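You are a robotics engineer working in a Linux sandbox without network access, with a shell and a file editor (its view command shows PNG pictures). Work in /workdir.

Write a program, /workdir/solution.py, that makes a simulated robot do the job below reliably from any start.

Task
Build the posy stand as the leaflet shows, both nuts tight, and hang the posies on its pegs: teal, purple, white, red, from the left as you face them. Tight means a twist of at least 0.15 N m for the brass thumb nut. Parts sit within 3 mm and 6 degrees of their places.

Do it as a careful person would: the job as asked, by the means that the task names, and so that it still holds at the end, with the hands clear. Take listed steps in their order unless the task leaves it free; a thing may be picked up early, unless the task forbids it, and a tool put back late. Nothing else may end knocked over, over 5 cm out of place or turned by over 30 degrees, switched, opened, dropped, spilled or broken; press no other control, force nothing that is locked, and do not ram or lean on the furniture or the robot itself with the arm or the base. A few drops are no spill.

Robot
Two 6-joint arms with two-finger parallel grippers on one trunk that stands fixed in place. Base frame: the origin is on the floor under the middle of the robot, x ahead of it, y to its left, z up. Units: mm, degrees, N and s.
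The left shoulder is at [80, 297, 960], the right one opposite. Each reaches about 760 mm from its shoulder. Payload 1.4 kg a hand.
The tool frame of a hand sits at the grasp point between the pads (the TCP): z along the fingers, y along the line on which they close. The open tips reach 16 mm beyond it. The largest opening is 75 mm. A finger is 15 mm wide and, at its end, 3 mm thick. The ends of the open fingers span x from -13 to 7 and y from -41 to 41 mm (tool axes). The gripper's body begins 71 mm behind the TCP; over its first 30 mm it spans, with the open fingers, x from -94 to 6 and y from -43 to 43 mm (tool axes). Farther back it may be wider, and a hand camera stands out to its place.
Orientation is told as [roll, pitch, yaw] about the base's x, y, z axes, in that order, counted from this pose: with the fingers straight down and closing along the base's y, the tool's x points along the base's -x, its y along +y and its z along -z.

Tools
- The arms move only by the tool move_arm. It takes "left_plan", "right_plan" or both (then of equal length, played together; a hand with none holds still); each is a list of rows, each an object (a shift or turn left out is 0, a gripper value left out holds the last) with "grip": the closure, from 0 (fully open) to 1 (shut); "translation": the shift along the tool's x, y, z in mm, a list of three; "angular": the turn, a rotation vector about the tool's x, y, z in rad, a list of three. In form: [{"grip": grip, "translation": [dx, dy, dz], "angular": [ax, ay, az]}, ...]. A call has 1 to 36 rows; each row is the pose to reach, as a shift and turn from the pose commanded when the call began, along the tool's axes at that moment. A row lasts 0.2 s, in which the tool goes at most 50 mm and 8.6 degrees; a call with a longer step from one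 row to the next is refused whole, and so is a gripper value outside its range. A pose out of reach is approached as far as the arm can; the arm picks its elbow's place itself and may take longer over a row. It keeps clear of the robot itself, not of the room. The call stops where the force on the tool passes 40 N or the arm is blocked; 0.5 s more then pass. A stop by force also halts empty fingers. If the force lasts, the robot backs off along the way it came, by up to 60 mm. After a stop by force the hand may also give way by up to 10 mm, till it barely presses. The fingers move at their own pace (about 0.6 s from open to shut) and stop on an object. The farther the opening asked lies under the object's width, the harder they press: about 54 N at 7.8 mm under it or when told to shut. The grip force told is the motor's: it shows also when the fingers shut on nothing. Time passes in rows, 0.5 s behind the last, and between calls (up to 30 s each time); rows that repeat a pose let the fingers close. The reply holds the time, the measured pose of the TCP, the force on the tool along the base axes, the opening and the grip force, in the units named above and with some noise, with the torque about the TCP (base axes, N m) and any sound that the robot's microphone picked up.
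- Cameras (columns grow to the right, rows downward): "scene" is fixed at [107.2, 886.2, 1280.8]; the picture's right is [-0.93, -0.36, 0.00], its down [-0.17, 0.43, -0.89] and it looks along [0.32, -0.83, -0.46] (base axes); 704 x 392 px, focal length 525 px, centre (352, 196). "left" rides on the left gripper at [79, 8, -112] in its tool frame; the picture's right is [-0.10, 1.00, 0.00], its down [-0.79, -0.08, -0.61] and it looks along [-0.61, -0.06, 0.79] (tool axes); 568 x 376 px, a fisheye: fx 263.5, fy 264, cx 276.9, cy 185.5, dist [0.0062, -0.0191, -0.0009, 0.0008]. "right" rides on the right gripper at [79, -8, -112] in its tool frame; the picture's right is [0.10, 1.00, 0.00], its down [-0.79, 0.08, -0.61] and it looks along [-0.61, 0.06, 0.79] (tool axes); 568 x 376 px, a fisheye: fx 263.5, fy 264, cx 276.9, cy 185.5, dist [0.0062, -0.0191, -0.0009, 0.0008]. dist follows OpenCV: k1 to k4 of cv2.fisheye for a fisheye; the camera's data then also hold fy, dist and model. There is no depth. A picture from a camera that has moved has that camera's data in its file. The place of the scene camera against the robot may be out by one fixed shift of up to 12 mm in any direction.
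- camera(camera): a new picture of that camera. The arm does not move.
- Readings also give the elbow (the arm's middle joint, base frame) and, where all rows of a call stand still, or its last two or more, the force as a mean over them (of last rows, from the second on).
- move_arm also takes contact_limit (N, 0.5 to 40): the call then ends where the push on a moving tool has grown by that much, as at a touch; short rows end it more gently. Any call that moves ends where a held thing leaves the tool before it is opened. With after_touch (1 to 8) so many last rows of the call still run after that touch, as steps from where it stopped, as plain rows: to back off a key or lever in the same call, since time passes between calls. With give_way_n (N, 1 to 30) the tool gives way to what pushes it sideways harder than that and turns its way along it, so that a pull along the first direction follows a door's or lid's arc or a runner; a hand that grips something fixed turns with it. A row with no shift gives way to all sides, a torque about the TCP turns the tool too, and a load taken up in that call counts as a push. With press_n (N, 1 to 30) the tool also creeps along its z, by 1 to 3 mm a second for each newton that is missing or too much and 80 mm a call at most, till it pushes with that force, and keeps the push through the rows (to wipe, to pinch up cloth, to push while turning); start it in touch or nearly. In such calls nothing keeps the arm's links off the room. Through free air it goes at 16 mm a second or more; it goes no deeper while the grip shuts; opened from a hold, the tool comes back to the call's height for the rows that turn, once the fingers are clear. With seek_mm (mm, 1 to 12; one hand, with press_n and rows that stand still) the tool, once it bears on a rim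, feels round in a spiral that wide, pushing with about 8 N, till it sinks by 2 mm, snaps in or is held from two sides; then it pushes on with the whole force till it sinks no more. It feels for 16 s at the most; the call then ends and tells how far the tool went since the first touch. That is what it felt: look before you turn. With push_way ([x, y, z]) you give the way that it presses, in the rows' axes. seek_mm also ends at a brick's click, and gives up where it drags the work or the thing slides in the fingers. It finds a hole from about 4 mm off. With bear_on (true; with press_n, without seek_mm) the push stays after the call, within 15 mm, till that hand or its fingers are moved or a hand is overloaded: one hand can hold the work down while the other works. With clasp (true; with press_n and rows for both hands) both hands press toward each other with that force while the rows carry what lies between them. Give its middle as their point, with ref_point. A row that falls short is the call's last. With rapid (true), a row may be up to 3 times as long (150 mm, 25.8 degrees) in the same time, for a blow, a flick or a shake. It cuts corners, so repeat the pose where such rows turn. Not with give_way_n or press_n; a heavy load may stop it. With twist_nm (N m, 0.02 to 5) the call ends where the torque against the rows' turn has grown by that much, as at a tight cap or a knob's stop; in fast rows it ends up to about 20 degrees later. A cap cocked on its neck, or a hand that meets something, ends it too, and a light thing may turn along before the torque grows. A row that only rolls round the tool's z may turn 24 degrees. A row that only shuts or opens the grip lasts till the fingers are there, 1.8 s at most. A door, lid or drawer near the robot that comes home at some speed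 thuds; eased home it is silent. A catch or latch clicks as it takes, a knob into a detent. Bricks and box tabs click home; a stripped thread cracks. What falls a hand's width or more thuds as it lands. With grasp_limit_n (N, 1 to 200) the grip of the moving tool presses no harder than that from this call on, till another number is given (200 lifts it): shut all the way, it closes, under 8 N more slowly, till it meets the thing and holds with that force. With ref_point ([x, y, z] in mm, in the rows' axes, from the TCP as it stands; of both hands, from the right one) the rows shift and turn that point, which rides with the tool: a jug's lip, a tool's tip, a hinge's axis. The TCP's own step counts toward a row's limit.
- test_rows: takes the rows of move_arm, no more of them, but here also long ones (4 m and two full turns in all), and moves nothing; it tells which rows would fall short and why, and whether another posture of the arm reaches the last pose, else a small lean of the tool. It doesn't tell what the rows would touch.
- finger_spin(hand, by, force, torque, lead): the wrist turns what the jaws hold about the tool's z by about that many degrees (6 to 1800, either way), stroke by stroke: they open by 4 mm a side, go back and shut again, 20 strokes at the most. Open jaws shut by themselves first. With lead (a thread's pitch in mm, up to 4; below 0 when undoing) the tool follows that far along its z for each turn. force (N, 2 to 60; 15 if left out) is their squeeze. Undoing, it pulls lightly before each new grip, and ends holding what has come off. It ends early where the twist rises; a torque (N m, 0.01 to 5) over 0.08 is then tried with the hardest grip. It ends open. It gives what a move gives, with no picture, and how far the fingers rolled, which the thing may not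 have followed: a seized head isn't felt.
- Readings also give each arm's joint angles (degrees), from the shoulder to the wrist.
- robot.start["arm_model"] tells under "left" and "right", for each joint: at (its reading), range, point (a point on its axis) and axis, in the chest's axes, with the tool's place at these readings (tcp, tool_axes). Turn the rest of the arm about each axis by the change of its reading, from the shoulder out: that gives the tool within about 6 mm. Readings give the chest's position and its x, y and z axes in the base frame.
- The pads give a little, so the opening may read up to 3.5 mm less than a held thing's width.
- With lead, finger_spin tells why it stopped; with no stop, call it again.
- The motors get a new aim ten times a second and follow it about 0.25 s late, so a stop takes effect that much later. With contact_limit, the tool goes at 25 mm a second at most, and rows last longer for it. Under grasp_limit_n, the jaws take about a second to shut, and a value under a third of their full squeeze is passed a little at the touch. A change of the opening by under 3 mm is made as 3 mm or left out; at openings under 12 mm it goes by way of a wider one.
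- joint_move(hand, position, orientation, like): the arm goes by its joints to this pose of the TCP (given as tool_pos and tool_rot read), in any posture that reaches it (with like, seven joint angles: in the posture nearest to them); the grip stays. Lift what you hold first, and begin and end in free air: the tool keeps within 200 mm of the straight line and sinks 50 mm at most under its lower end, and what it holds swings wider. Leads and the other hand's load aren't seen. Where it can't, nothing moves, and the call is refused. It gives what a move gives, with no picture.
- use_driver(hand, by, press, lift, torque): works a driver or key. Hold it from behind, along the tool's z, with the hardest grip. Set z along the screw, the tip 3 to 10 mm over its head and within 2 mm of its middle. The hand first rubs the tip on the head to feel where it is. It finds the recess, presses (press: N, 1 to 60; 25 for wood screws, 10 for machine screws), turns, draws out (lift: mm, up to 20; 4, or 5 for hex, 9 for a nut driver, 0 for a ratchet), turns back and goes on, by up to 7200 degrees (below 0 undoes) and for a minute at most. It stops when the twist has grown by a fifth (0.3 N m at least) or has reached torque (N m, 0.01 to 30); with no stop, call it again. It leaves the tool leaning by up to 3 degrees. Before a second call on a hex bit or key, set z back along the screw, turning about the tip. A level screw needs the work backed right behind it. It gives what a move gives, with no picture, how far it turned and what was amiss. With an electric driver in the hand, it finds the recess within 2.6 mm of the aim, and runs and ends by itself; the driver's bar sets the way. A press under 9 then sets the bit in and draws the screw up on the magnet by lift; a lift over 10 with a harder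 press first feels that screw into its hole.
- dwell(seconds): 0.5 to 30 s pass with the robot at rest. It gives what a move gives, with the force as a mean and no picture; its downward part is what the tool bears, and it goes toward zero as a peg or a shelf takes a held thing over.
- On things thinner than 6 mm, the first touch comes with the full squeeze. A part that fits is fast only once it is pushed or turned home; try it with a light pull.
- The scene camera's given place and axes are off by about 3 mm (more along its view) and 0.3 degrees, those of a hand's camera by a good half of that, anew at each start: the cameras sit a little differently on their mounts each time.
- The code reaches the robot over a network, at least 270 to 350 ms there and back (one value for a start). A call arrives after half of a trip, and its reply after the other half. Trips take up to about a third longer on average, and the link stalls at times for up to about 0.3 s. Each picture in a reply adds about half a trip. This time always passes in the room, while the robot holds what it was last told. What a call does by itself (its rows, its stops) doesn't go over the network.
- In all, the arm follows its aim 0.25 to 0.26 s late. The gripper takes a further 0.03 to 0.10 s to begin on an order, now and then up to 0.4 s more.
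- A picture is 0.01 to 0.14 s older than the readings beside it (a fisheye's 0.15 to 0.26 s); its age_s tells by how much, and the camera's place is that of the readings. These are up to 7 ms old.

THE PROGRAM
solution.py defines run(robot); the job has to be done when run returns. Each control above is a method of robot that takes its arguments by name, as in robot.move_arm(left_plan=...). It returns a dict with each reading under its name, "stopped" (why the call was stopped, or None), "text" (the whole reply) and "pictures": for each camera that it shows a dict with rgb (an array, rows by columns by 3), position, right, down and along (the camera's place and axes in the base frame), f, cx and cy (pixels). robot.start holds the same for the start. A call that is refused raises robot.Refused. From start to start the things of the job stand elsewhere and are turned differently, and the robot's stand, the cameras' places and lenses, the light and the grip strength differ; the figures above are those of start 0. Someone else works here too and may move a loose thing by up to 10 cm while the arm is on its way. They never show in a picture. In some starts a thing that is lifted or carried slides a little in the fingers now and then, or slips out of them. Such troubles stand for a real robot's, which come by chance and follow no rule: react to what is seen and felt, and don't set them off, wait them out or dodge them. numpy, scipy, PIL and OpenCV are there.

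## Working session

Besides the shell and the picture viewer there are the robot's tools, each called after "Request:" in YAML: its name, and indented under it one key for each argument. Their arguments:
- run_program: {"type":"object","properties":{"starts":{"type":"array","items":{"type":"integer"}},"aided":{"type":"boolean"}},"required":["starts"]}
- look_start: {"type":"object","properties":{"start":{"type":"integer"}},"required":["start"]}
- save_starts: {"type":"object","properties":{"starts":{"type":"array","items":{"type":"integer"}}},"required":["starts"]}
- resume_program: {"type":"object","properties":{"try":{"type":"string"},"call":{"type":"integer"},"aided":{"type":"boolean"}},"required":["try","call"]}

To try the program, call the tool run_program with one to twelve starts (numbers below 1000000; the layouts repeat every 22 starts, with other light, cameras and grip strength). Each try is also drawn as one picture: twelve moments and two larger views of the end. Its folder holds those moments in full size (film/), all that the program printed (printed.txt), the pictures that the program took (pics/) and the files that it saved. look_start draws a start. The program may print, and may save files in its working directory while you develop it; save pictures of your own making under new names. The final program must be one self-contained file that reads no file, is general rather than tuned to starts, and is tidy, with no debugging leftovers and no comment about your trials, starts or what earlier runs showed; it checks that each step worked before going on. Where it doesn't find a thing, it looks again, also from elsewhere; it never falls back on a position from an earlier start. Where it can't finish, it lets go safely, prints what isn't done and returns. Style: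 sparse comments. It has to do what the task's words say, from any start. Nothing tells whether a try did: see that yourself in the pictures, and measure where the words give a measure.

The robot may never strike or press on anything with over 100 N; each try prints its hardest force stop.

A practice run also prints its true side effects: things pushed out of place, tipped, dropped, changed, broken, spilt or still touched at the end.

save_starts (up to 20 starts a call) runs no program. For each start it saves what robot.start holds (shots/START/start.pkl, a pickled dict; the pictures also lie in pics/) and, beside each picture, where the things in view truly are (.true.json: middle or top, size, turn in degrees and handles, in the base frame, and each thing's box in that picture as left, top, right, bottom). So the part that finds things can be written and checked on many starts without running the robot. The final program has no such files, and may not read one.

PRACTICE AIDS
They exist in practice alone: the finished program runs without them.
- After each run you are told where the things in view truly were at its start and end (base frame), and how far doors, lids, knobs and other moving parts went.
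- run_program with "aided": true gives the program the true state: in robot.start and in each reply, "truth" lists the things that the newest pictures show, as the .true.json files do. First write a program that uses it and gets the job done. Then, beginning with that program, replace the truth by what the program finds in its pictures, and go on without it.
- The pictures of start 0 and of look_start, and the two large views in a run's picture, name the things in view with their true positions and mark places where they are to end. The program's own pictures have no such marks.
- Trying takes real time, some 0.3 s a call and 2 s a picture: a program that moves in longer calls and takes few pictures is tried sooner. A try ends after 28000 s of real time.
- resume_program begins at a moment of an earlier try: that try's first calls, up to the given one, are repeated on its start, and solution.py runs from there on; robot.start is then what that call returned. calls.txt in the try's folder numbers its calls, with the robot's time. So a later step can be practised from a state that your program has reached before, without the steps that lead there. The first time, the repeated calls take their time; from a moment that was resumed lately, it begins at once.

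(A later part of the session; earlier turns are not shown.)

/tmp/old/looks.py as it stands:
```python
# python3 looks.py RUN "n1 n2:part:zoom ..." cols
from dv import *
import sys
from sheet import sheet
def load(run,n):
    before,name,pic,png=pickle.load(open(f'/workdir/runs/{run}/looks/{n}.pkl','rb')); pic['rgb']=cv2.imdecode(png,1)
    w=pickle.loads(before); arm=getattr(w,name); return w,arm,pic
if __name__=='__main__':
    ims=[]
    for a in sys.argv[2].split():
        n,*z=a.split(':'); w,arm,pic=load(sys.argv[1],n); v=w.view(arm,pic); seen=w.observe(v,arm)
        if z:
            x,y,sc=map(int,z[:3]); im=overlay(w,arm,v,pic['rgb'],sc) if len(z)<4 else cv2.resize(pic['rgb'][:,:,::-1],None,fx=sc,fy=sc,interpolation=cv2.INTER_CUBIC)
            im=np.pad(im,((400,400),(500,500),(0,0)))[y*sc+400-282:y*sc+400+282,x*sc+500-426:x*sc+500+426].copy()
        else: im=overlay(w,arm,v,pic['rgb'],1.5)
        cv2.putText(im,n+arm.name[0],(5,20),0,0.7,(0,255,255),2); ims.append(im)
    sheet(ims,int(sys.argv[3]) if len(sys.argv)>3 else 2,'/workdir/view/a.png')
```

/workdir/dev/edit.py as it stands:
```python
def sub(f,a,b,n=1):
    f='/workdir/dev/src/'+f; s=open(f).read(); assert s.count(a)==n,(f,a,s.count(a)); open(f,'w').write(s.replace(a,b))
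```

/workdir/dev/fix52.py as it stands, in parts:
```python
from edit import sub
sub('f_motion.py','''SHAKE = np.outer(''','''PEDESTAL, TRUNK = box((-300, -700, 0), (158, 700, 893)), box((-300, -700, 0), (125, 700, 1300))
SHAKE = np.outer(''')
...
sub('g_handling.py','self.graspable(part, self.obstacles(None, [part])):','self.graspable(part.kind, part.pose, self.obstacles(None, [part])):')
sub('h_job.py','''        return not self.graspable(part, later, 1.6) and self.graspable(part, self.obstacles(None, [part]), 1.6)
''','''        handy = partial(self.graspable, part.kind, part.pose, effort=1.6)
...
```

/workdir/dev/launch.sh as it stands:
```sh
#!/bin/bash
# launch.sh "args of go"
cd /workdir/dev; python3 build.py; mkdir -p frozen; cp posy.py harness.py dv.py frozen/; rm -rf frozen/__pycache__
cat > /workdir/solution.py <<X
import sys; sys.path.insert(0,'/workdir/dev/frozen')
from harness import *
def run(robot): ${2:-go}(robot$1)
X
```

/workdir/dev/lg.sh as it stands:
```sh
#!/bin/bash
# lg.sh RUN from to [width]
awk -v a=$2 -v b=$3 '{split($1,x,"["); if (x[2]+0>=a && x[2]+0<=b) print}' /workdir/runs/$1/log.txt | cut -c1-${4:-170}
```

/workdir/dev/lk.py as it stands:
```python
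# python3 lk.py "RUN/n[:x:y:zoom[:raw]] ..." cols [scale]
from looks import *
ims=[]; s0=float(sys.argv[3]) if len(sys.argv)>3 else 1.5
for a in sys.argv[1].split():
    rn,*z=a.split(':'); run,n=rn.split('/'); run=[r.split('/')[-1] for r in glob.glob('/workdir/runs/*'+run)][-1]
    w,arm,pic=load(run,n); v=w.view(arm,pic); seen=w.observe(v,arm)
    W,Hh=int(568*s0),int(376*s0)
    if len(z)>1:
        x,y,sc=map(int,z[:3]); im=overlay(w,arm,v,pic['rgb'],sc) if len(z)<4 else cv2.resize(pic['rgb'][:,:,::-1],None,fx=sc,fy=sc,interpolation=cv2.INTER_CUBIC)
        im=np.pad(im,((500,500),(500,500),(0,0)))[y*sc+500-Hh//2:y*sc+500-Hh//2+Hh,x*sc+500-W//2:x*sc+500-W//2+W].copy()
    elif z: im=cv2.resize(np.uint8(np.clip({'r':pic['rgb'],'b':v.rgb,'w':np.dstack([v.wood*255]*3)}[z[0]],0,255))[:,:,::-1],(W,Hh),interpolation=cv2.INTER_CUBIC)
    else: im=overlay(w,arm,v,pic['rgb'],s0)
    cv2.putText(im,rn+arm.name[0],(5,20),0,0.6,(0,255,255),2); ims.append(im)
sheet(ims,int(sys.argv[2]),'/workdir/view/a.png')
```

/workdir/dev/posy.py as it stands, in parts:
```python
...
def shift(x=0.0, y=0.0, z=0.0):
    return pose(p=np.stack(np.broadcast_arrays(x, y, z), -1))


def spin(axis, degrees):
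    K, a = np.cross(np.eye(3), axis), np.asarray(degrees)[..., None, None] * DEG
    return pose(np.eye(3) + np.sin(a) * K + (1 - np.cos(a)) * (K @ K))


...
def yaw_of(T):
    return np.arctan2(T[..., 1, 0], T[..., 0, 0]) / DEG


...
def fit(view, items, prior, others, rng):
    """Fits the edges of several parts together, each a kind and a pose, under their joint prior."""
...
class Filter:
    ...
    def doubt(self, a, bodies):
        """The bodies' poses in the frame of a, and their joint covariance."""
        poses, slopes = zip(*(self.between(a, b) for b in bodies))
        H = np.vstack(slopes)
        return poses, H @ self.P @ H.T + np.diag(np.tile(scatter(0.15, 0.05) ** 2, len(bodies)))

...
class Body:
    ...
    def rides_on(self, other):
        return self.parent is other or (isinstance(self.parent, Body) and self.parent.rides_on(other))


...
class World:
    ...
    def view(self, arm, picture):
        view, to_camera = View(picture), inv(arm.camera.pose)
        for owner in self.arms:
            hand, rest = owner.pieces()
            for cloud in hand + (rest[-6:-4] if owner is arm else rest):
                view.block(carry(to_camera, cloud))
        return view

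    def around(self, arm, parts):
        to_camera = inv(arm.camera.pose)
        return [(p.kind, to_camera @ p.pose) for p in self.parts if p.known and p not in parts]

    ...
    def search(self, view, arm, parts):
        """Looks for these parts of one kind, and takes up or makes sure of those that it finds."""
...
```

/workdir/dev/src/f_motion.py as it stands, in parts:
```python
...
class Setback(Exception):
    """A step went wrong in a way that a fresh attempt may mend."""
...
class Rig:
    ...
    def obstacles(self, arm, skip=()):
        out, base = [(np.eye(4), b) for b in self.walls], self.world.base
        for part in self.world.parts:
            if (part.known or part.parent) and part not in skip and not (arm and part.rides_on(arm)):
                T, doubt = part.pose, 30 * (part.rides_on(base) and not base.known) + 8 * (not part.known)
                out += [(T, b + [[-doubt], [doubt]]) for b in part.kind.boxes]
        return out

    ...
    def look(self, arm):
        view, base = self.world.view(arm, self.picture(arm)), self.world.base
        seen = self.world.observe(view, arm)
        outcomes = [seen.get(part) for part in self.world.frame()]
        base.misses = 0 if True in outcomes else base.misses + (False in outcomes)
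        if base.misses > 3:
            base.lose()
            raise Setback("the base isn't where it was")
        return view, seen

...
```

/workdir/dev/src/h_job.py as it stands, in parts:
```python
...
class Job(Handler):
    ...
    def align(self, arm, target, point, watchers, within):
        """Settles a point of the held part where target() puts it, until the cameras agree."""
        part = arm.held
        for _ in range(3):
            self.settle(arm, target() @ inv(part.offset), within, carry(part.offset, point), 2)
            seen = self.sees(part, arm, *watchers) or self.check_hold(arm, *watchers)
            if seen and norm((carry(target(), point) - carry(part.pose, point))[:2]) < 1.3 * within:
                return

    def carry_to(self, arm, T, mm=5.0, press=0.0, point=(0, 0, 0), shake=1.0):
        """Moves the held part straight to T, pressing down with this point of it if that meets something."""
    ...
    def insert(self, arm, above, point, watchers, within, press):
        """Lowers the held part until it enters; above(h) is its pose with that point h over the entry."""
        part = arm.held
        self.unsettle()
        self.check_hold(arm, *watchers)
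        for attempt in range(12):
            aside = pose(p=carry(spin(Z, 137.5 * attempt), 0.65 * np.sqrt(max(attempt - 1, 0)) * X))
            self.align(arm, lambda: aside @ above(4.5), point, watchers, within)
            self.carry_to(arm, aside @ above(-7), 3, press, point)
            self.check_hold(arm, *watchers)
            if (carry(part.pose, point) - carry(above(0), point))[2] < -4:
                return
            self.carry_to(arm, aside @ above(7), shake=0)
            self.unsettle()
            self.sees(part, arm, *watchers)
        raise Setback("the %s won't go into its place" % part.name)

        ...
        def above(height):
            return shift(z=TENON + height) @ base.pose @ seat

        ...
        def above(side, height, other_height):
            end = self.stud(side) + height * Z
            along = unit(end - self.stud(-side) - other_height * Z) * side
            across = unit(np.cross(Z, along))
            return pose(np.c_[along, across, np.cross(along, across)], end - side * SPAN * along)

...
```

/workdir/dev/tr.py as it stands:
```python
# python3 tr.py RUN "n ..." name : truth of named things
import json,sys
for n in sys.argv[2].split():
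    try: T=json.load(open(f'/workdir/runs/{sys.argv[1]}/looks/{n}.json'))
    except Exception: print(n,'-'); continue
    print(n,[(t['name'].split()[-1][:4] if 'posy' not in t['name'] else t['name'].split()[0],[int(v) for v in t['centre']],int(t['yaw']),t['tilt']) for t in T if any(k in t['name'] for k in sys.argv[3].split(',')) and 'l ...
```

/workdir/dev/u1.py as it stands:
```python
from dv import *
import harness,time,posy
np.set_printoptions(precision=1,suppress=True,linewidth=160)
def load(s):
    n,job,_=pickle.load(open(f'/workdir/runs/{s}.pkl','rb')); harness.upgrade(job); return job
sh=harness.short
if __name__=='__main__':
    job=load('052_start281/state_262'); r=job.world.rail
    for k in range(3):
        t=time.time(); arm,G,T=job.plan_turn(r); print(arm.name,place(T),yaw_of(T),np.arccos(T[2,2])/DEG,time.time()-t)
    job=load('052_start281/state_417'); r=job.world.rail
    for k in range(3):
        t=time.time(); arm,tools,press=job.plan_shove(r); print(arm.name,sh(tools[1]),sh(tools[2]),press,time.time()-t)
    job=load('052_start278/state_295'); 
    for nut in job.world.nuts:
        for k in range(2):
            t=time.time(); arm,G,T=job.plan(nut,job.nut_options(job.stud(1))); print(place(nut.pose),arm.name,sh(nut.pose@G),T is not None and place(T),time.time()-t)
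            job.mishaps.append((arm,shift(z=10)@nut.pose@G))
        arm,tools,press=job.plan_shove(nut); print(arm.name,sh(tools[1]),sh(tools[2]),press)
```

View /workdir/view/a.png

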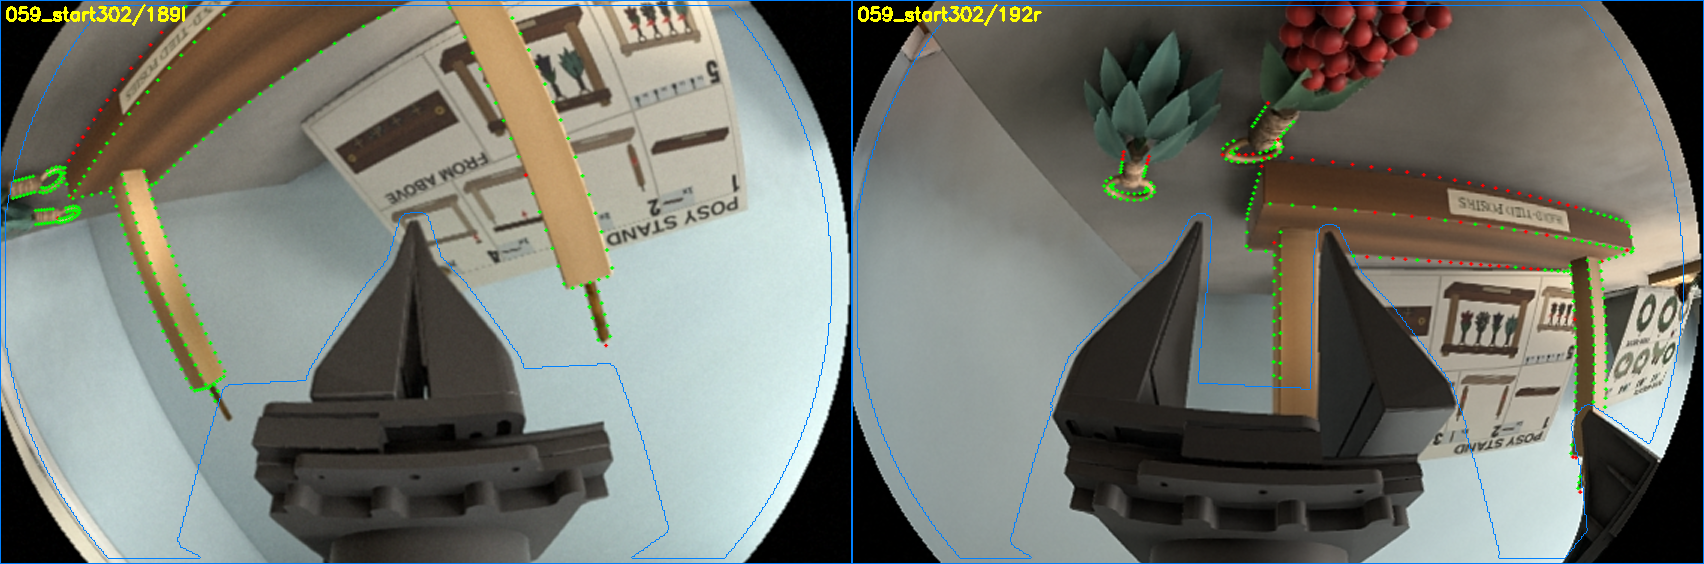

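View /workdir/view/b.png

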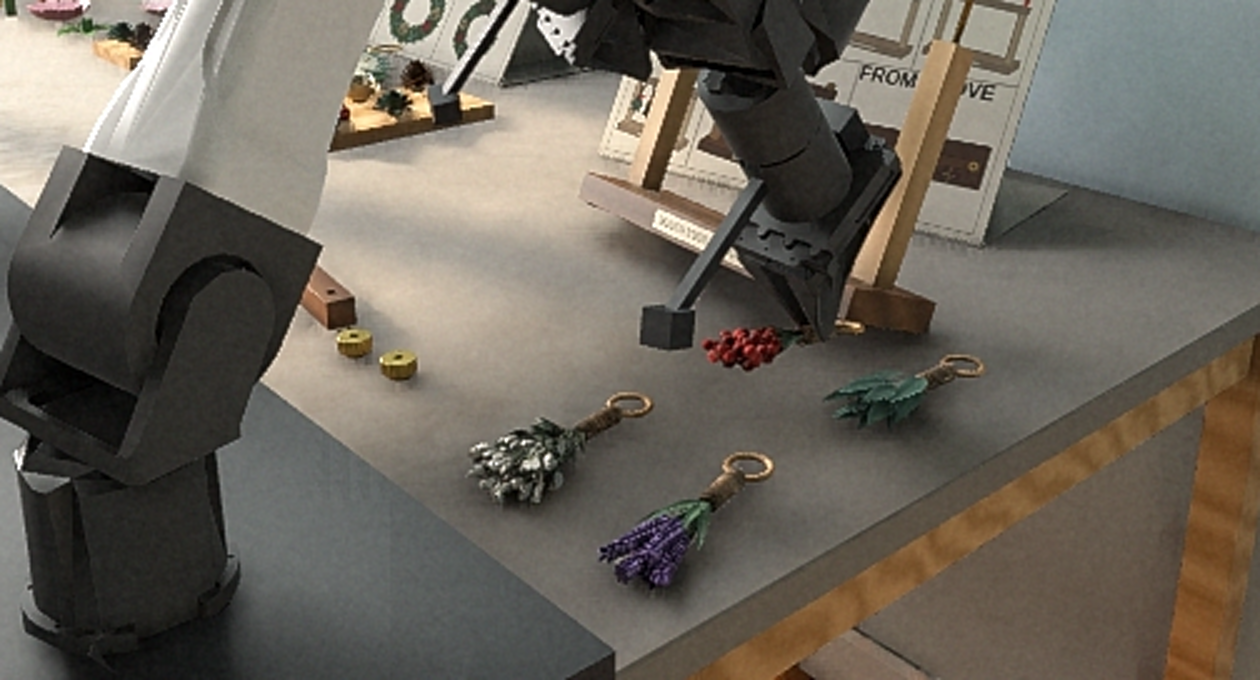

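```bash
cd /workdir/dev; export OMP_NUM_THREADS=1; cat > u2.py <<'E'
from u1 import *
import collections
c=collections.Counter()
for f in glob.glob('/workdir/runs/05[67]_*/state_*.pkl'):
    c[pickle.load(open(f,'rb'))[1].world.base.misses]+=1
print(c)
E
python3 u2.py; cat /workdir/runs/057_start309/printed.txt; grep STEP /workdir/runs/057_start309/log.txt | tr '\n' ';'
```

```text
Counter({0: 327, 1: 1})
[517 886] SETBACK in insert : the rail won't go into its place
[1094 2656] DONE
[1095 2665] END cpu 219
[35 115] STEP plant_post post 1;[79 217] STEP plant_post post -1;[122 324] STEP bring_base;[135 375] STEP fit_rail;[546 989] STEP fit_rail;[586 1090] STEP start_nut nut 1;[613 1166] STEP tighten nut 1;[760 1628] STEP start_nut nut -1;[804 1761] STEP tighten nut -1;[944 2218] STEP hang teal -90.0;[990 2341] STEP hang purple -30.0;[1015 2424] STEP hang white 30.0;[1039 2494] STEP hang red 90.0;[1086 2626] STEP final_check;
```

```bash
cd /workdir/dev; export OMP_NUM_THREADS=1; ./lg.sh 057_start309 135 235 150 | grep -v "> "; python3 tr.py 057_start309 "$(ls /workdir/runs/057_start309/looks/*.json | sed 's/.*\///; s/.json//' | sort -n | awk '$1>140 && $1<530' | awk 'NR%12==1' | tr '\n' ' ')" base,post,rail
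```

```text
[135 375] look right base+1.00/1.00 post+1.00/1.00 post+0.98/0.79 0.3s
[135 375] STEP fit_rail
[137 390]   play right 49 [ 272.5 -390.9 1009.8   -0.2  -10.4  -19.9] lag [-0.2  -0.28  0.13  0.3   0.25  0.02] F [0.8, 0.6, 0.5] T 0.0 w 45.4
[138 391]   play left 2 [ 271.   390.5 1009.     0.1  -10.    19.7] lag [-0.08 -0.23 -0.02  0.16  0.16 -0.35] F [0.8, -0.2, -0.2] T -0.01 w 45.4
[139 398]   play left 34 [338.6 -29.  807.9   0.4 -34.9 -88.4] lag [-0.09  0.35 -0.25  0.04 -0.47  0.5 ] F [0.2, 1.0, 0.2] T 0.03 w 45.4
[140 398] look left base+0.64/0.39 rail+0.83/0.29 post+0.99/0.98 teal+0.66/0.68 purple+0.62/0.63 white+0.68/0.63 nut+0.96/0.92 nut+0.99/0.98 0.4s
[141 400]   play left 2 [339.1 -28.4 807.9   0.4 -34.9 -88.3] lag [-0.09  0.35 -0.25  0.04 -0.47  0.5 ] F [0.1, 1.0, -0.6] T -0.02 w 45.4
[142 404]   play left 12 [330.3 -23.4 791.    0.3 -35.3 -89.4] lag [-0.08  0.24 -0.17  0.17  0.07  0.13] F [-0.6, 0.2, -0.4] T -0.02 w 45.4
[143 407]   play left 14 [330.1 -21.8 761.    0.1 -35.  -89.3] lag [-0.13  0.03 -0.18  0.06 -0.03 -0.01] F [-0.3, -0.3, 0.4] T -0.02 w 45.4
[144 409]   play left 2 [330.4 -21.9 761.2   0.1 -35.  -89.3] lag [-0.15  0.02 -0.09 -0.03 -0.02 -0.03] F [-1.3, 0.3, -0.2] T 0.01 w 21.2
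[145 412]   play left 10 [329.4 -19.5 802.2  -0.4 -34.2 -88.8] lag [-0.11 -0.81 -0.11 -1.   -0.46 -0.02] F [1.9, -2.3, -2.8] T -0.03 w 21.2
[147 421]   play left 39 [ 457.8   32.5 1022.5   -0.   -34.9  -89.9] lag [ 0.06  0.11 -0.85 -0.25 -0.29 -0.11] F [-1.4, 0.2, -2.2] T -0.02 w 21.2
[148 423]   play right 2 [ 270.  -390.6 1009.6    0.   -10.3  -20.1] lag [-0.09 -0.05 -0.12  0.22  0.07 -0.07] F [0.2, 0.0, 0.2] T 0.04 w 0.0
[149 428]   play right 19 [ 437.9 -181.7 1040.7  -16.2  -61.7   -6.4] lag [ 0.02  0.11 -0.04 -0.23 -0.05 -0.17] F [-1.4, -0.6, -0.3] T 0.0 w 0.0
[150 428] look left base+1.00/1.00 teal+0.96/0.96 red+1.00/1.00 nut+0.94/0.93 nut+0.91/0.87 0.3s
[151 428] look right rail+0.74/0.33 post+0.85/0.65 0.3s
[152 433]   play left 12 [ 458.7   32.8 1006.4    0.5  -32.6  -90.7] lag [ 0.02 -0.38 -0.25 -0.59 -0.7  -0.15] F [-0.3, 1.4, -0.1] T -0.03 w 21.2
[153 435]   play left 10 [ 458.7   33.1 1005.9    0.1  -32.8  -90.2] lag [-0.09 -0.45 -0.34 -0.58 -0.6   0.08] F [1.8, -0.7, -0.8] T 0.0 w 21.2
[154 435] look left base+1.00/1.00 teal+0.85/0.89 purple+0.74/0.85 white+1.00/1.00 red+0.97/0.97 nut+0.97/0.95 nut+0.96/0.95 0.3s
[155 435] look right post+0.94/0.79 0.2s
[156 435] look left base+1.00/1.00 teal+0.85/0.89 purple+0.75/0.85 white+1.00/1.00 red+0.97/0.97 nut+0.97/0.96 nut+0.98/0.98 0.3s
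[157 435] look right post+0.92/0.82 0.3s
[158 435] look left base+1.00/1.00 teal+0.89/0.89 purple+0.74/0.85 white+1.00/1.00 red+0.97/0.97 nut+0.92/0.92 nut+0.98/0.98 0.3s
[159 435] look right post+0.92/0.88 0.3s
[160 443]   play left 10 [ 459.5   33.2 1005.2    0.2  -32.6  -90.1] lag [-0.06 -0.46 -0.51 -0.5  -0.84  0.06] F [0.4, 0.3, -1.8] T 0.0 w 21.2
[161 446]   play left 10 [ 459.5   32.5 1007.6    0.3  -33.   -90.2] lag [-0.09 -0.47 -0.14 -0.7  -0.6   0.07] F [0.6, 0.5, -0.3] T 0.01 w 21.2
[162 446] look left base+1.00/1.00 teal+0.94/0.95 purple+0.61/0.75 white+0.86/0.91 red+1.00/1.00 nut+0.92/0.88 nut+1.00/1.00 0.4s
[163 446] look right  0.3s
[164 446] look left base+1.00/1.00 teal+0.92/0.93 white+0.86/0.91 red+1.00/1.00 nut+0.99/0.99 nut+1.00/1.00 0.3s
[165 446] look right post+0.89/0.71 0.3s
[166 446] look left base+1.00/1.00 teal+0.95/0.96 purple+0.71/0.83 white+1.00/1.00 red+1.00/1.00 nut+0.99/0.99 nut+1.00/1.00 0.3s
[167 446] look right post+0.90/0.77 0.3s
[168 453]   play left 10 [ 460.6   33.3 1007.5    0.5  -33.   -90.3] lag [-0.15 -0.48 -0.14 -0.67 -0.64 -0.19] F [-1.2, -0.2, -1.4] T -0.01 w 21.2
[169 453] look left base+1.00/1.00 teal+0.89/0.92 white+1.00/1.00 red+0.99/0.95 nut+0.97/0.95 nut+1.00/0.99 0.3s
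[170 453] look right post+0.90/0.86 0.3s
[171 453] look left base+1.00/1.00 teal+0.90/0.93 white+1.00/1.00 red+0.99/0.95 nut+0.98/0.98 nut+1.00/1.00 0.3s
[172 453] look right post+0.90/0.86 0.3s
[173 453] look left base+1.00/1.00 teal+0.93/0.95 white+1.00/1.00 red+0.99/0.95 nut+0.97/0.96 nut+0.88/0.85 0.3s
[174 453] look right post+0.93/0.88 0.3s
[175 462]   play left 17 [ 460.2   29.1 1001.4    0.7  -33.4  -90.4] lag [0.01 0.03 0.27 0.11 0.79 0.1 ] F [3.5, -1.9, 1.9] T -0.01 w 21.2
[176 462] look left base+1.00/1.00 teal+0.95/0.96 white+1.00/1.00 red+1.00/1.00 nut+0.99/0.98 nut+1.00/1.00 0.3s
[177 462] look right  0.3s
[178 462] look left base+1.00/1.00 teal+0.98/0.96 purple+0.61/0.74 white+1.00/1.00 red+1.00/1.00 nut+0.97/0.97 nut+0.88/0.85 0.3s
[179 462] look right  0.3s
[180 467]   play left 7 [ 459.8   31.5 1012.5    0.6  -33.4  -90.3] lag [ 0.02 -0.33  0.15 -0.77 -0.47  0.01] F [0.4, -0.2, -0.7] T 0.0 w 21.2
[181 467] look left teal+0.92/0.93 red+1.00/1.00 0.4s
[182 467] look right post+0.88/0.74 0.3s
[183 472]   play left 10 [ 460.6   32.8 1008.3    0.3  -33.   -89.9] lag [-0.06 -0.52  0.1  -0.87 -0.67  0.05] F [-1.7, 0.7, -1.7] T 0.0 w 21.2
[184 472] look left base+1.00/1.00 teal+0.90/0.92 purple+0.83/0.89 white+1.00/1.00 red+0.94/0.94 nut+0.98/0.97 nut+1.00/1.00 0.3s
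[185 472] look right post+0.91/0.75 0.3s
[186 472] look left base+1.00/1.00 teal+0.85/0.86 purple+0.85/0.90 white+0.94/0.96 red+0.99/0.95 nut+0.96/0.96 nut+0.98/0.97 0.3s
[187 472] look right post+0.90/0.87 0.3s
[188 472] look left base+1.00/1.00 teal+0.91/0.92 purple+0.83/0.88 white+0.94/0.96 red+0.99/0.95 nut+0.94/0.92 nut+1.00/1.00 0.3s
[189 472] look right  0.3s
[190 479]   play left 10 [ 461.6   32.8 1006.4    0.3  -33.   -90. ] lag [-0.06 -0.62 -0.13 -0.64 -0.65 -0.1 ] F [1.4, -0.5, 0.6] T -0.04 w 21.2
[191 479] look left base+1.00/1.00 teal+0.99/0.97 white+1.00/1.00 red+0.97/0.97 nut+0.95/0.93 nut+0.98/0.97 0.4s
[192 479] look right  0.4s
[193 479] look left base+1.00/1.00 teal+0.95/0.95 white+0.94/0.95 red+1.00/1.00 nut+0.97/0.96 nut+0.98/0.97 0.3s
[194 479] look right post+0.87/0.80 0.2s
[195 479] look left base+1.00/1.00 teal+0.94/0.92 white+0.94/0.95 red+0.95/0.95 nut+0.99/0.98 nut+1.00/1.00 0.3s
[196 479] look right post+0.89/0.83 0.2s
[197 487]   play left 10 [ 461.5   33.4 1007.4    0.4  -33.   -89.9] lag [-0.07 -0.41 -0.3  -0.57 -0.78 -0.01] F [0.2, 0.2, -0.4] T -0.03 w 21.2
[198 487] look left base+1.00/1.00 teal+0.92/0.94 red+0.97/0.97 nut+0.92/0.91 nut+1.00/1.00 0.3s
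[199 487] look right rail+0.62/0.36 post+0.90/0.87 0.3s
[200 492]   play left 15 [ 460.2   25.7 1002.8    4.8  -32.7  -93. ] lag [-0.   -0.04  0.18 -0.3   0.27 -0.05] F [0.2, 0.1, 0.8] T 0.02 w 21.2
[201 492] look left base+1.00/1.00 teal+0.90/0.93 purple+0.61/0.62 white+1.00/1.00 red+0.97/0.97 nut+0.90/0.88 nut+0.93/0.90 0.4s
[202 492] look right  0.3s
[203 492] look left base+1.00/1.00 teal+0.91/0.94 purple!0.55/0.58 white+0.96/0.94 red+0.97/0.97 nut+0.92/0.91 nut+0.96/0.94 0.3s
[204 492] look right post+0.93/0.88 0.3s
[205 498]   play left 8 [ 459.9   26.8 1012.5    4.6  -33.   -92.7] lag [ 0.08 -0.32 -0.52 -0.55 -0.57  0.07] F [-0.2, 0.5, -0.4] T 0.0 w 21.2
[206 498] look left base+1.00/1.00 teal+0.83/0.85 purple+0.65/0.73 white+1.00/1.00 red+1.00/1.00 nut+0.95/0.93 nut+0.90/0.87 0.3s
[207 498] look right post+0.88/0.74 0.2s
[208 502]   play left 10 [ 460.7   26.8 1009.7    4.6  -32.9  -92.9] lag [-0.   -0.5  -0.3  -0.75 -0.66 -0.13] F [-0.4, -0.8, -0.3] T -0.03 w 21.2
[209 505]   play left 10 [ 461.    26.7 1011.4    4.6  -33.1  -92.8] lag [-0.05 -0.57  0.12 -0.99 -0.52 -0.05] F [0.1, -0.3, -0.6] T 0.03 w 21.2
[210 505] look left base+1.00/1.00 teal+0.93/0.94 purple+0.69/0.82 white+1.00/1.00 red+1.00/1.00 nut+0.97/0.96 nut+0.89/0.89 0.3s
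[211 505] look right  0.3s
[212 505] look left base+1.00/1.00 teal+0.93/0.94 purple+0.65/0.73 white+1.00/1.00 red+1.00/1.00 nut+0.97/0.96 nut+0.95/0.94 0.3s
[213 505] look right  0.2s
[214 505] look left base+1.00/1.00 teal+0.93/0.94 purple+0.65/0.71 white+1.00/1.00 red+1.00/1.00 nut+0.99/0.98 nut+1.00/1.00 0.3s
[215 505] look right  0.2s
[216 512]   play left 10 [ 460.7   26.9 1010.1    4.4  -33.   -92.6] lag [-0.01 -0.56 -0.12 -0.9  -0.55 -0.01] F [0.1, 0.4, -0.9] T -0.02 w 21.2
[217 515]   play left 10 [ 461.5   27.8 1011.2    4.7  -33.   -92.8] lag [-0.1  -0.49 -0.03 -0.98 -0.58 -0.2 ] F [0.6, 0.1, -1.0] T -0.01 w 21.2
[218 515] look left base+1.00/1.00 rail+0.65/0.35 teal+0.93/0.94 purple+0.80/0.84 white+1.00/1.00 red+1.00/1.00 nut+0.75/0.74 nut+0.86/0.86 0.3s
[219 515] look right  0.2s
[220 520]   play left 11 [ 461.5   25.7 1007.2    4.8  -31.   -93. ] lag [-0.18 -0.16 -0.15 -0.7  -0.32 -0.16] F [3.7, -2.3, 1.2] T -0.01 w 21.2
[221 523]   play left 10 [ 460.9   23.4 1006.1    4.7  -31.2  -93.1] lag [ 0.   -0.12 -0.39 -0.3  -0.07 -0.02] F [-1.9, 0.8, -2.2] T -0.02 w 21.2
[222 523] look left base+1.00/1.00 teal+0.98/0.96 purple+0.62/0.69 white+0.97/0.98 red+1.00/0.99 nut+0.99/0.97 nut+1.00/1.00 0.3s
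[223 523] look right  0.2s
[224 523] look left base+1.00/1.00 teal+0.98/0.96 purple+0.67/0.72 white+0.95/0.95 red+1.00/1.00 nut+0.98/0.97 nut+0.98/0.97 0.3s
[225 523] look right  0.2s
[226 523] look left base+1.00/1.00 teal+0.98/0.96 purple+0.66/0.72 white+0.92/0.93 red+0.97/0.97 nut+0.98/0.98 nut+0.93/0.90 0.3s
[227 523] look right  0.2s
[228 531]   play left 17 [ 463.1   18.2 1003.1    6.1  -32.2  -94.2] lag [ 0.02  0.86 -0.25  1.66  1.58  0.05] F [-0.4, -0.6, 1.1] T -0.01 w 21.2
[229 531] look left base+1.00/1.00 teal+0.99/0.99 purple!0.49/0.51 white+0.95/0.94 red+1.00/1.00 nut+0.93/0.90 nut+1.00/1.00 0.3s
[230 531] look right  0.2s
[231 531] look left base+1.00/1.00 teal+0.98/0.98 purple!0.47/0.48 white+0.94/0.94 red+1.00/1.00 nut+0.93/0.91 nut+0.98/0.97 0.3s
[232 531] look right  0.2s
[233 536]   play left 7 [ 459.8   22.9 1007.4    4.1  -31.1  -93. ] lag [ 0.1  -0.37 -0.05 -0.62  0.27  0.01] F [1.4, -0.3, -0.2] T 0.0 w 21.2
[234 536] look left base+1.00/1.00 rail+0.69/0.32 teal+0.98/0.97 purple+0.66/0.70 white+0.77/0.81 red+0.97/0.96 nut+0.91/0.90 nut+0.98/0.97 0.3s
[235 536] look right  0.2s
150 [('base', [453, 29, 753], -89, 0), ('post', [456, -107, 860], -179, 0), ('post', [451, 164, 860], -180, 0), ('rail', [435, -31, 1012], -90, 0)]
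166 [('base', [453, 29, 753], -89, 0), ('post', [456, -107, 860], -179, 0), ('post', [451, 164, 860], -180, 0), ('rail', [437, -31, 994], -90, 2)]
181 [('base', [453, 29, 753], -89, 0), ('post', [456, -107, 860], -179, 0), ('post', [451, 164, 860], -180, 0), ('rail', [436, -32, 999], -90, 2)]
195 [('base', [453, 29, 753], -89, 0), ('post', [456, -107, 860], -179, 0), ('post', [451, 164, 860], -180, 0), ('rail', [437, -31, 992], -89, 2)]
212 [('base', [453, 29, 753], -89, 0), ('post', [455, -107, 860], -179, 0), ('post', [451, 164, 860], -180, 0), ('rail', [437, -37, 996], -90, 4)]
229 [('base', [453, 29, 753], -89, 0), ('post', [456, -110, 861], -179, 2), ('post', [451, 164, 860], -180, 0), ('rail', [439, -47, 988], -90, 6)]
246 [('base', [453, 29, 753], -89, 0), ('post', [455, -106, 861], -179, 0), ('post', [451, 164, 860], -180, 0), ('rail', [438, -36, 990], -90, 5)]
261 [('base', [453, 29, 753], -89, 0), ('post', [456, -109, 861], -179, 1), ('post', [451, 164, 860], -180, 0), ('rail', [438, -40, 988], -90, 5)]
277 [('base', [453, 29, 753], -89, 0), ('post', [455, -107, 861], -179, 0), ('post', [451, 164, 860], -180, 0), ('rail', [434, -36, 989], -90, 5)]
292 [('base', [453, 29, 753], -89, 0), ('post', [456, -109, 861], -179, 2), ('post', [451, 164, 860], -180, 0), ('rail', [435, -41, 987], -90, 5)]
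309 [('base', [453, 29, 753], -89, 0), ('post', [458, -107, 861], -179, 1), ('post', [451, 164, 860], -180, 0), ('rail', [436, -36, 988], -90, 4)]
324 [('base', [453, 29, 753], -89, 0), ('post', [458, -109, 861], -179, 2), ('post', [451, 164, 860], -180, 0), ('rail', [438, -41, 986], -91, 4)]
339 [('base', [453, 29, 753], -89, 0), ('post', [456, -107, 861], -180, 0), ('post', [451, 164, 860], -180, 0), ('rail', [435, -34, 988], -90, 4)]
354 [('base', [453, 29, 753], -89, 0), ('post', [456, -109, 861], -179, 1), ('post', [451, 164, 860], -180, 0), ('rail', [436, -38, 987], -90, 4)]
371 [('base', [453, 29, 753], -89, 0), ('post', [456, -107, 861], -179, 0), ('post', [451, 164, 860], -180, 0), ('rail', [435, -37, 988], -90, 5)]
386 [('base', [453, 29, 753], -89, 0), ('post', [456, -109, 861], -179, 2), ('post', [451, 164, 860], -180, 0), ('rail', [436, -43, 986], -90, 4)]
403 [('base', [453, 29, 753], -89, 0), ('post', [455, -107, 861], -179, 0), ('post', [451, 164, 860], -180, 0), ('rail', [438, -35, 988], -90, 4)]
418 [('base', [453, 29, 753], -89, 0), ('post', [455, -109, 861], -179, 1), ('post', [451, 164, 860], -180, 0), ('rail', [437, -40, 987], -91, 4)]
435 [('base', [453, 29, 753], -89, 0), ('post', [455, -107, 860], -179, 0), ('post', [451, 164, 860], -180, 0), ('rail', [433, -34, 990], -90, 4)]
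450 [('base', [453, 29, 753], -89, 0), ('post', [456, -109, 861], -179, 1), ('post', [451, 164, 860], -180, 0), ('rail', [435, -40, 986], -90, 5)]
466 [('base', [453, 29, 753], -89, 0), ('post', [455, -107, 860], -179, 0), ('post', [451, 164, 860], -180, 0), ('rail', [437, -39, 990], -90, 4)]
480 [('base', [453, 29, 753], -89, 0), ('post', [456, -109, 861], -179, 1), ('post', [451, 164, 860], -180, 0), ('rail', [438, -43, 987], -90, 4)]
496 [('base', [453, 29, 753], -89, 0), ('post', [455, -106, 860], -179, 0), ('post', [451, 164, 860], -180, 0), ('rail', [437, -34, 989], -90, 4)]
511 [('base', [453, 29, 753], -89, 0), ('post', [456, -109, 861], -179, 1), ('post', [451, 164, 860], -180, 0), ('rail', [438, -40, 987], -90, 4)]
```

```bash
cd /workdir/dev; export OMP_NUM_THREADS=1; ./lg.sh 057_start309 0 141 200 | grep -E "rail" | cut -c1-150 | tail -22; python3 tr.py 057_start309 "8 135 140" rail; ./lg.sh 057_start309 517 560 150 | grep -v "  play"; python3 lk.py "057_start309/140 057_start309/150 057_start309/151 057_start309/155" 2 1.2
```

```text
[25 82] look right base+0.71/0.48 rail+1.00/1.00 post+0.98/0.89 post+0.99/0.93 white+0.82/0.66 red+0.85/0.79 0.9s
[27 90] look right base+0.95/0.76 rail+0.95/0.90 post+1.00/1.00 nut+0.89/0.82 nut+0.96/0.95 0.9s
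[29 97] look right base+0.94/0.80 rail+0.97/0.95 post+0.92/0.88 post+0.96/0.82 red+0.89/0.77 0.9s
[31 103] look right base+0.84/0.60 rail+0.96/0.88 post+0.94/0.95 teal+0.92/0.86 purple+1.00/1.00 white+1.00/1.00 red+0.81/0.72 nut!0.58/0.54 nut+0.80/
[35 115] look right base+0.85/0.59 rail+0.98/0.96 post+0.88/0.78 post+0.94/0.85 teal+0.79/0.72 purple+0.95/0.87 white+0.88/0.73 red+0.81/0.72 nut+0.94
[45 139] look left base+0.71/0.41 rail+0.98/0.95 post+0.96/0.87 post+1.00/1.00 teal!0.49/0.60 red+0.80/0.78 0.3s
[52 153] look left base+0.88/0.79 rail+0.95/0.83 post+0.95/0.66 red!0.55/0.59 nut+0.99/0.98 0.3s
[79 217] look left base+0.95/0.84 rail+1.00/1.00 post+1.00/1.00 teal+0.84/0.76 purple+0.90/0.89 white+0.86/0.84 0.2s
[96 259] look left base+0.68/0.45 rail+0.68/0.68 post+0.92/0.49 0.3s
[107 296] look left base+1.00/1.00 rail+0.98/0.92 post+1.00/1.00 purple+0.77/0.76 white+0.69/0.69 nut+0.90/0.89 nut+1.00/1.00 0.3s
[111 304] look left base+1.00/1.00 rail+0.98/0.94 post+1.00/1.00 purple+0.66/0.73 white+0.86/0.86 nut+0.79/0.73 nut+0.90/0.85 0.2s
[114 311] look left base+0.92/0.77 rail+0.94/0.75 post+1.00/0.99 purple+1.00/0.99 white+0.98/0.98 nut+1.00/1.00 nut+1.00/1.00 0.2s
[117 316] look left base+0.98/0.95 rail+0.95/0.61 post+1.00/1.00 purple+0.98/0.98 white+0.97/0.98 nut+0.97/0.96 0.2s
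[122 324] look left base+1.00/0.98 rail+0.91/0.65 post+1.00/1.00 purple+0.92/0.92 white!0.58/0.64 nut+1.00/1.00 nut+0.97/0.94 0.2s
[122 324] > free_up rail
[122 324] > gets_hemmed_in rail
[135 375] STEP fit_rail
[135 375] > fit_rail
[135 375] > free_up rail
[135 375] > pick left rail
[139 398] > confirm left rail
[140 398] look left base+0.64/0.39 rail+0.83/0.29 post+0.99/0.98 teal+0.66/0.68 purple+0.62/0.63 white+0.68/0.63 nut+0.96/0.92 nut+0.99/0.98 0.4s
8 [('rail', [315, -35, 751], -88, 0)]
135 [('rail', [315, -35, 751], -88, 0)]
140 [('rail', [309, -85, 751], -89, 0)]
[517 886] look right post+0.94/0.88 0.2s
[517 886] SETBACK in insert : the rail won't go into its place
[518 890] > lay_aside left
[518 890] > put_down left
[521 906] > check_hold left
[522 906] look left base+0.81/0.43 post+0.97/0.94 red+0.70/0.73 nut+0.81/0.76 nut+0.87/0.83 0.4s
[523 906] look left base+0.87/0.49 post+0.98/0.96 red+0.72/0.74 nut+0.80/0.74 nut+0.84/0.79 0.5s
[527 915] > review
[527 915] > expect post post
[527 915] > inspect
[531 928] look left base+1.00/1.00 post+0.98/0.82 3.1s
[531 928] > inspect
[535 944] look right base+0.72/0.45 post+0.99/0.98 post+0.99/0.91 red+0.93/0.89 2.1s
[535 944] > inspect
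[539 962] look left base+0.93/0.89 post+0.98/0.96 post+0.98/0.90 teal+0.97/0.90 purple+1.00/1.00 white+0.91/0.83 red+0.94/0.80 3.2s
[539 962]    rail known [350. -25. 752.] yaw -94 tilt 0 | true ([325.0, -26.0, 751.0], -94.0, 0)
[539 962] > inspect
[543 980] look right base+0.74/0.43 rail+0.98/0.96 post+0.95/0.67 nut+0.83/0.78 5.0s
[543 980] > inspect
[546 989] look right base+0.80/0.45 rail+0.97/0.94 post+0.98/0.91 red+0.82/0.77 1.6s
[546 989]    rail sure [350. -26. 751.] yaw -94 tilt 1 | true ([325.0, -26.0, 751.0], -94.0, 0)
[546 989] STEP fit_rail
[546 989] > fit_rail
[546 989] > free_up rail
[546 989] > pick left rail
[549 1005] > confirm left rail
[550 1005] look left base+0.87/0.44 rail+0.92/0.40 post+1.00/1.00 purple+0.70/0.67 white+0.78/0.74 red+0.73/0.72 nut+0.93/0.91 nut+0.96/0.94 0.3s
[559 1040] > watch left 15
```

View /workdir/view/a.png

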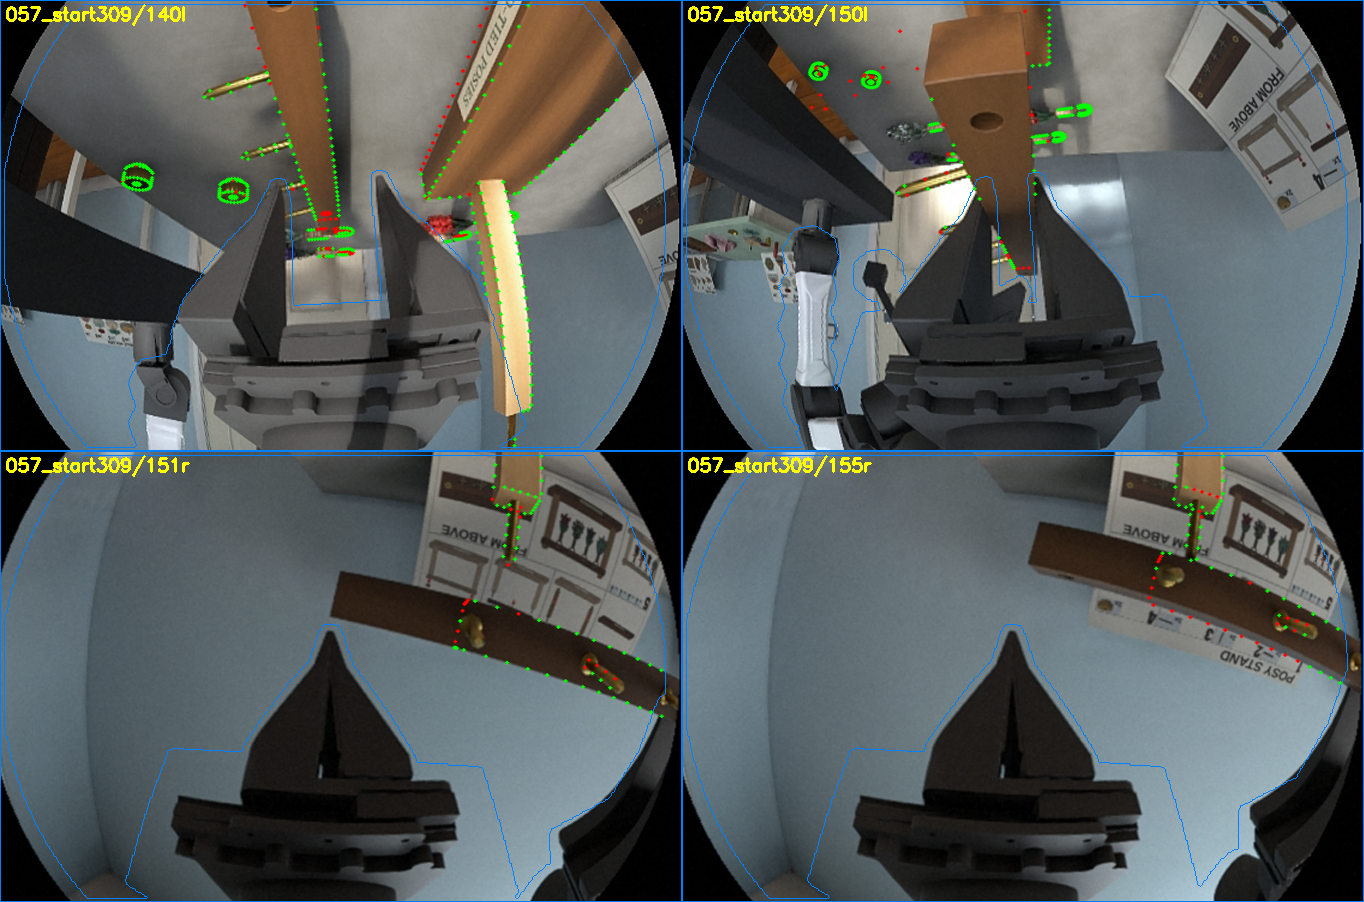

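```bash
cd /workdir/dev; export OMP_NUM_THREADS=1; cat > u4.py <<'E'
from looks import *
import posy,re,harness
rows=[]; rng=np.random.default_rng(0)
for d in sorted(glob.glob('/workdir/runs/05[1267]_*')):
    run=d.split('/')[-1]; want=None
    for l in open(d+'/log.txt'):
        m=re.search(r'> pick (\w+) (rail|post)',l)
        if m: want=[m[1],0]
        m=re.match(r'\[(\d+) \d+\] look (\w+)',l)
        if m and want and m[2]==want[0]:
            try: w,arm,pic=load(run,m[1])
            except Exception: continue
            if not arm.held: continue
            want=None; part=arm.held; v=w.view(arm,pic); out=[]
            loc=part.local.copy()
            for dx in (0,-60,60,-20,20):
                part.local=loc@shift(dx)
                poses,prior=w.state.doubt(arm.camera,[part])
                e,=fit(v,[(part.kind,poses[0])],prior,w.around(arm,[part]),rng)
                out.append((e.match,e.firm,e.weakest,e.share,e.weight.sum()) if e else (0,0,0,0,0))
            part.local=loc; G=inv(part.offset)
            rows.append((run,int(m[1]),part.name,G[0,3],G[0,2],yaw_of(G@spin(Y,180)),out))
pickle.dump(rows,open('held.pkl','wb'))
E
time python3 u4.py; cat > u5.py <<'E'
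import pickle,numpy as np
np.set_printoptions(precision=2,suppress=True,linewidth=170)
rows=pickle.load(open('held.pkl','rb'))
for name in ('post','rail'):
    R=[r for r in rows if r[2]==name]; A=np.array([r[6] for r in R]); good=(A[...,0]>np.where(A[...,1]>0.3,0.6,0.72))&(A[...,4]>8)
    print(name,len(R),good.mean(0))
    for k in range(5): print(k,np.percentile(A[:,k,:3],[2,10,50,90,98],axis=0).T.tolist().__repr__()[:0],*[np.percentile(A[:,k,j],[2,10,50,90,98]) for j in range(3)])
    for r,g,a in zip(R,good,A):
        if not g[0] or a[0,1]<0.35: print(r[0],r[1],round(r[3]),round(r[4],2),round(r[5]),a[0],a[1:,0],a[1:,1])
E
python3 u5.py
```

```text
post 182 [0.99 0.1  0.   0.87 0.07]
0  [0.77 0.85 0.96 1.   1.  ] [0.21 0.44 0.81 1.   1.  ] [0.33 0.5  0.89 1.   1.  ]
1  [0.36 0.49 0.6  0.67 0.75] [0.04 0.04 0.07 0.31 0.54] [0.11 0.15 0.2  0.33 0.48]
2  [0.05 0.2  0.34 0.49 0.52] [0.04 0.05 0.12 0.2  0.25] [0.06 0.07 0.22 0.36 0.41]
3  [0.46 0.64 0.81 0.94 0.97] [0.06 0.18 0.53 0.76 0.9 ] [0.17 0.2  0.48 0.78 0.9 ]
4  [0.34 0.4  0.52 0.67 0.75] [0.04 0.04 0.11 0.25 0.41] [0.09 0.14 0.28 0.4  0.56]
051_start263 105 92 -0.36 0 [ 0.9   0.25  0.78  0.37 28.  ] [0.72 0.32 0.9  0.61] [0.35 0.21 0.68 0.09]
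051_start264 69 90 -0.19 0 [ 0.67  0.06  0.5   0.36 27.  ] [0.63 0.29 0.88 0.48] [0.05 0.12 0.73 0.27]
051_start271 76 100 0.68 0 [ 0.83  0.3   0.61  0.7  53.82] [0.63 0.42 0.66 0.53] [0.17 0.19 0.09 0.14]
051_start273 102 65 -0.36 0 [ 0.55  0.39  0.5   0.39 23.03] [0.3  0.2  0.43 0.47] [0.18 0.18 0.11 0.26]
051_start274 57 103 0.23 0 [ 0.82  0.05  0.47  0.37 31.  ] [0.59 0.39 0.65 0.56] [0.07 0.07 0.06 0.06]
056_start295 92 64 -0.36 0 [ 0.7   0.33  0.64  0.36 25.85] [0.46 0.21 0.39 0.44] [0.27 0.19 0.12 0.1 ]
057_start302 42 104 0.24 0 [ 0.91  0.1   0.73  0.35 29.  ] [0.63 0.34 0.96 0.67] [0.07 0.04 0.93 0.11]
057_start307 159 93 -0.36 0 [ 0.81  0.14  0.61  0.42 32.  ] [0.64 0.23 0.91 0.53] [0.17 0.14 0.7  0.07]
rail 89 [0.99 0.61 0.37 0.08 0.  ]
0  [0.72 0.8  0.87 0.97 0.98] [0.32 0.42 0.58 0.85 0.92] [0.28 0.36 0.74 0.92 0.96]
1  [0.34 0.56 0.73 0.96 1.  ] [0.06 0.08 0.27 0.83 1.  ] [0.14 0.2  0.43 0.92 1.  ]
2  [0.43 0.5  0.64 0.78 0.9 ] [0.04 0.04 0.22 0.42 0.8 ] [0.16 0.17 0.33 0.57 0.85]
3  [0.35 0.46 0.53 0.67 0.83] [0.02 0.03 0.06 0.23 0.45] [0.14 0.17 0.2  0.43 0.59]
4  [0.29 0.43 0.53 0.66 0.68] [0.02 0.02 0.05 0.17 0.24] [0.11 0.12 0.12 0.3  0.34]
052_start283 188 -8 0.57 0 [ 0.65  0.18  0.33  0.48 48.3 ] [0.65 0.52 0.61 0.65] [0.38 0.05 0.13 0.16]
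057_start309 150 -9 0.57 0 [ 0.72  0.23  0.5   0.44 44.92] [0.24 0.82 0.53 0.53] [0.07 0.74 0.17 0.08]
real	1m2.328s
user	1m0.929s
sys	0m0.804s
```

```bash
cd /workdir/dev; cat > u6.py <<'E'
import glob,re,collections
c=collections.Counter()
for d in sorted(glob.glob('/workdir/runs/05[1267]_*')):
    inal=False; step=None
    L=[l for l in open(d+'/log.txt')]
    i=0
    while i<len(L):
        l=L[i]; m=re.search(r'STEP (\w+) ?(\w*)',l)
        if m: step=m[1]; name={'plant_post':'post','fit_rail':'rail','start_nut':'nut'}.get(step,m[2])
        if '> align' in l:
            j=i+1; rounds=0; seen=0; looks=0
            while j<len(L) and not re.search(r'> (align|press_home|expect|watch)|STEP|SETBACK',L[j]):
                if ' look ' in L[j]:
                    looks+=1
                j+=1
            # looks up to the lowering
            blk=L[i+1:j]; nch=sum('> check_hold' in x for x in blk)
            c[step,nch]+=1
            if nch>2 and '309' not in d: print(d[-12:],l.strip(),step,nch)
        i+=1
print(sorted(c.items()))
E
python3 u6.py
```

```text
[(('fit_rail', 1), 114), (('fit_rail', 2), 2), (('fit_rail', 3), 2), (('fit_rail', 4), 10), (('hang', 0), 171), (('hang', 1), 1), (('plant_post', 1), 104), (('start_nut', 1), 91)]
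```

```bash
cd /workdir/dev; cat > e1.py <<'E'
from edit import sub
sub('h_job.py','''until the cameras agree."""''','''until the cameras agree. Tells if they see it."""''')
sub('h_job.py','''< 1.3 * within:
                return
''','''< 1.3 * within:
                break
        return seen
''')
sub('h_job.py','''            self.align(arm, lambda: aside @ above(4.5), point, watchers, within)
''','''            if not self.align(arm, lambda: aside @ above(4.5), point, watchers, within):
                raise Setback("the %s doesn't lie in the fingers as it should" % part.name)
''')
sub('f_motion.py','''        base.misses = 0 if True in outcomes else base.misses + (False in outcomes)
''','''        votes = outcomes.count(True) - outcomes.count(False)
        base.misses = 0 if votes > 0 else base.misses + (votes < 0)
''')
sub('f_motion.py','''        out, base = [(np.eye(4), b) for b in self.walls], self.world.base
        for part in self.world.parts:
            if (part.known or part.parent) and part not in skip and not (arm and part.rides_on(arm)):
                T, doubt = part.pose, 30 * (part.rides_on(base) and not base.known) + 8 * (not part.known)
''','''        out, base = [(np.eye(4), b) for b in self.walls], self.world.base
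        adrift = 15 * max(base.misses - 1, 0) if base.known else 30
        for part in self.world.parts:
            if (part.known or part.parent) and part not in skip and not (arm and part.rides_on(arm)):
                T, doubt = part.pose, adrift * part.rides_on(base) + 8 * (not part.known)
''')
E
python3 e1.py; cat > u6.py <<'E'
import glob,re,collections
# longest run of looks in which the frame is outvoted, from the logs
for d in sorted(glob.glob('/workdir/runs/05[1267]_*')):
    planted=0; rail=False; miss=0; worst=0; at=None
    for l in open(d+'/log.txt'):
        if 'STEP bring_base' in l or 'STEP fit_rail' in l: planted=2
        if 'STEP start_nut' in l: rail=True
        if ' look ' in l:
            o=re.findall(r'(base%s%s)([+!])'%('|post'*(planted>0),'|rail'*rail),l)
            v=sum(1 if s=='+' else -1 for _,s in o)
            miss=0 if v>0 else miss+(v<0)
            if miss>worst: worst,at=miss,l[:100]
    if worst>1: print(d[-12:],worst,at.strip())
E
python3 u6.py
```

```text
051_start270 2 [43 149] look left base!0.47/0.30 rail+0.95/0.80 post+1.00/1.00 post+0.93/0.73 teal!0.52/0.61 red+0.
052_start282 2 [120 340] look left base!0.60/0.38 rail+0.90/0.68 post+1.00/1.00 post+0.96/0.75 red+0.69/0.73 0.5s
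057_start302 4 [199 555] look left post!0.82/0.63 teal!0.65/0.67 purple+0.83/0.83 white+0.91/0.91 red+0.95/0.86 2.7
057_start304 2 [86 244] look left base!0.56/0.31 rail+0.90/0.68 post+1.00/1.00 post+0.97/0.81 red+0.67/0.76 0.3s
057_start318 2 [84 236] look left base!0.75/0.46 post!0.00/0.00 0.4s
```

```bash
cd /workdir/dev; ./launch.sh; awk 'length>120' posy.py
```

```text
(no output)
```

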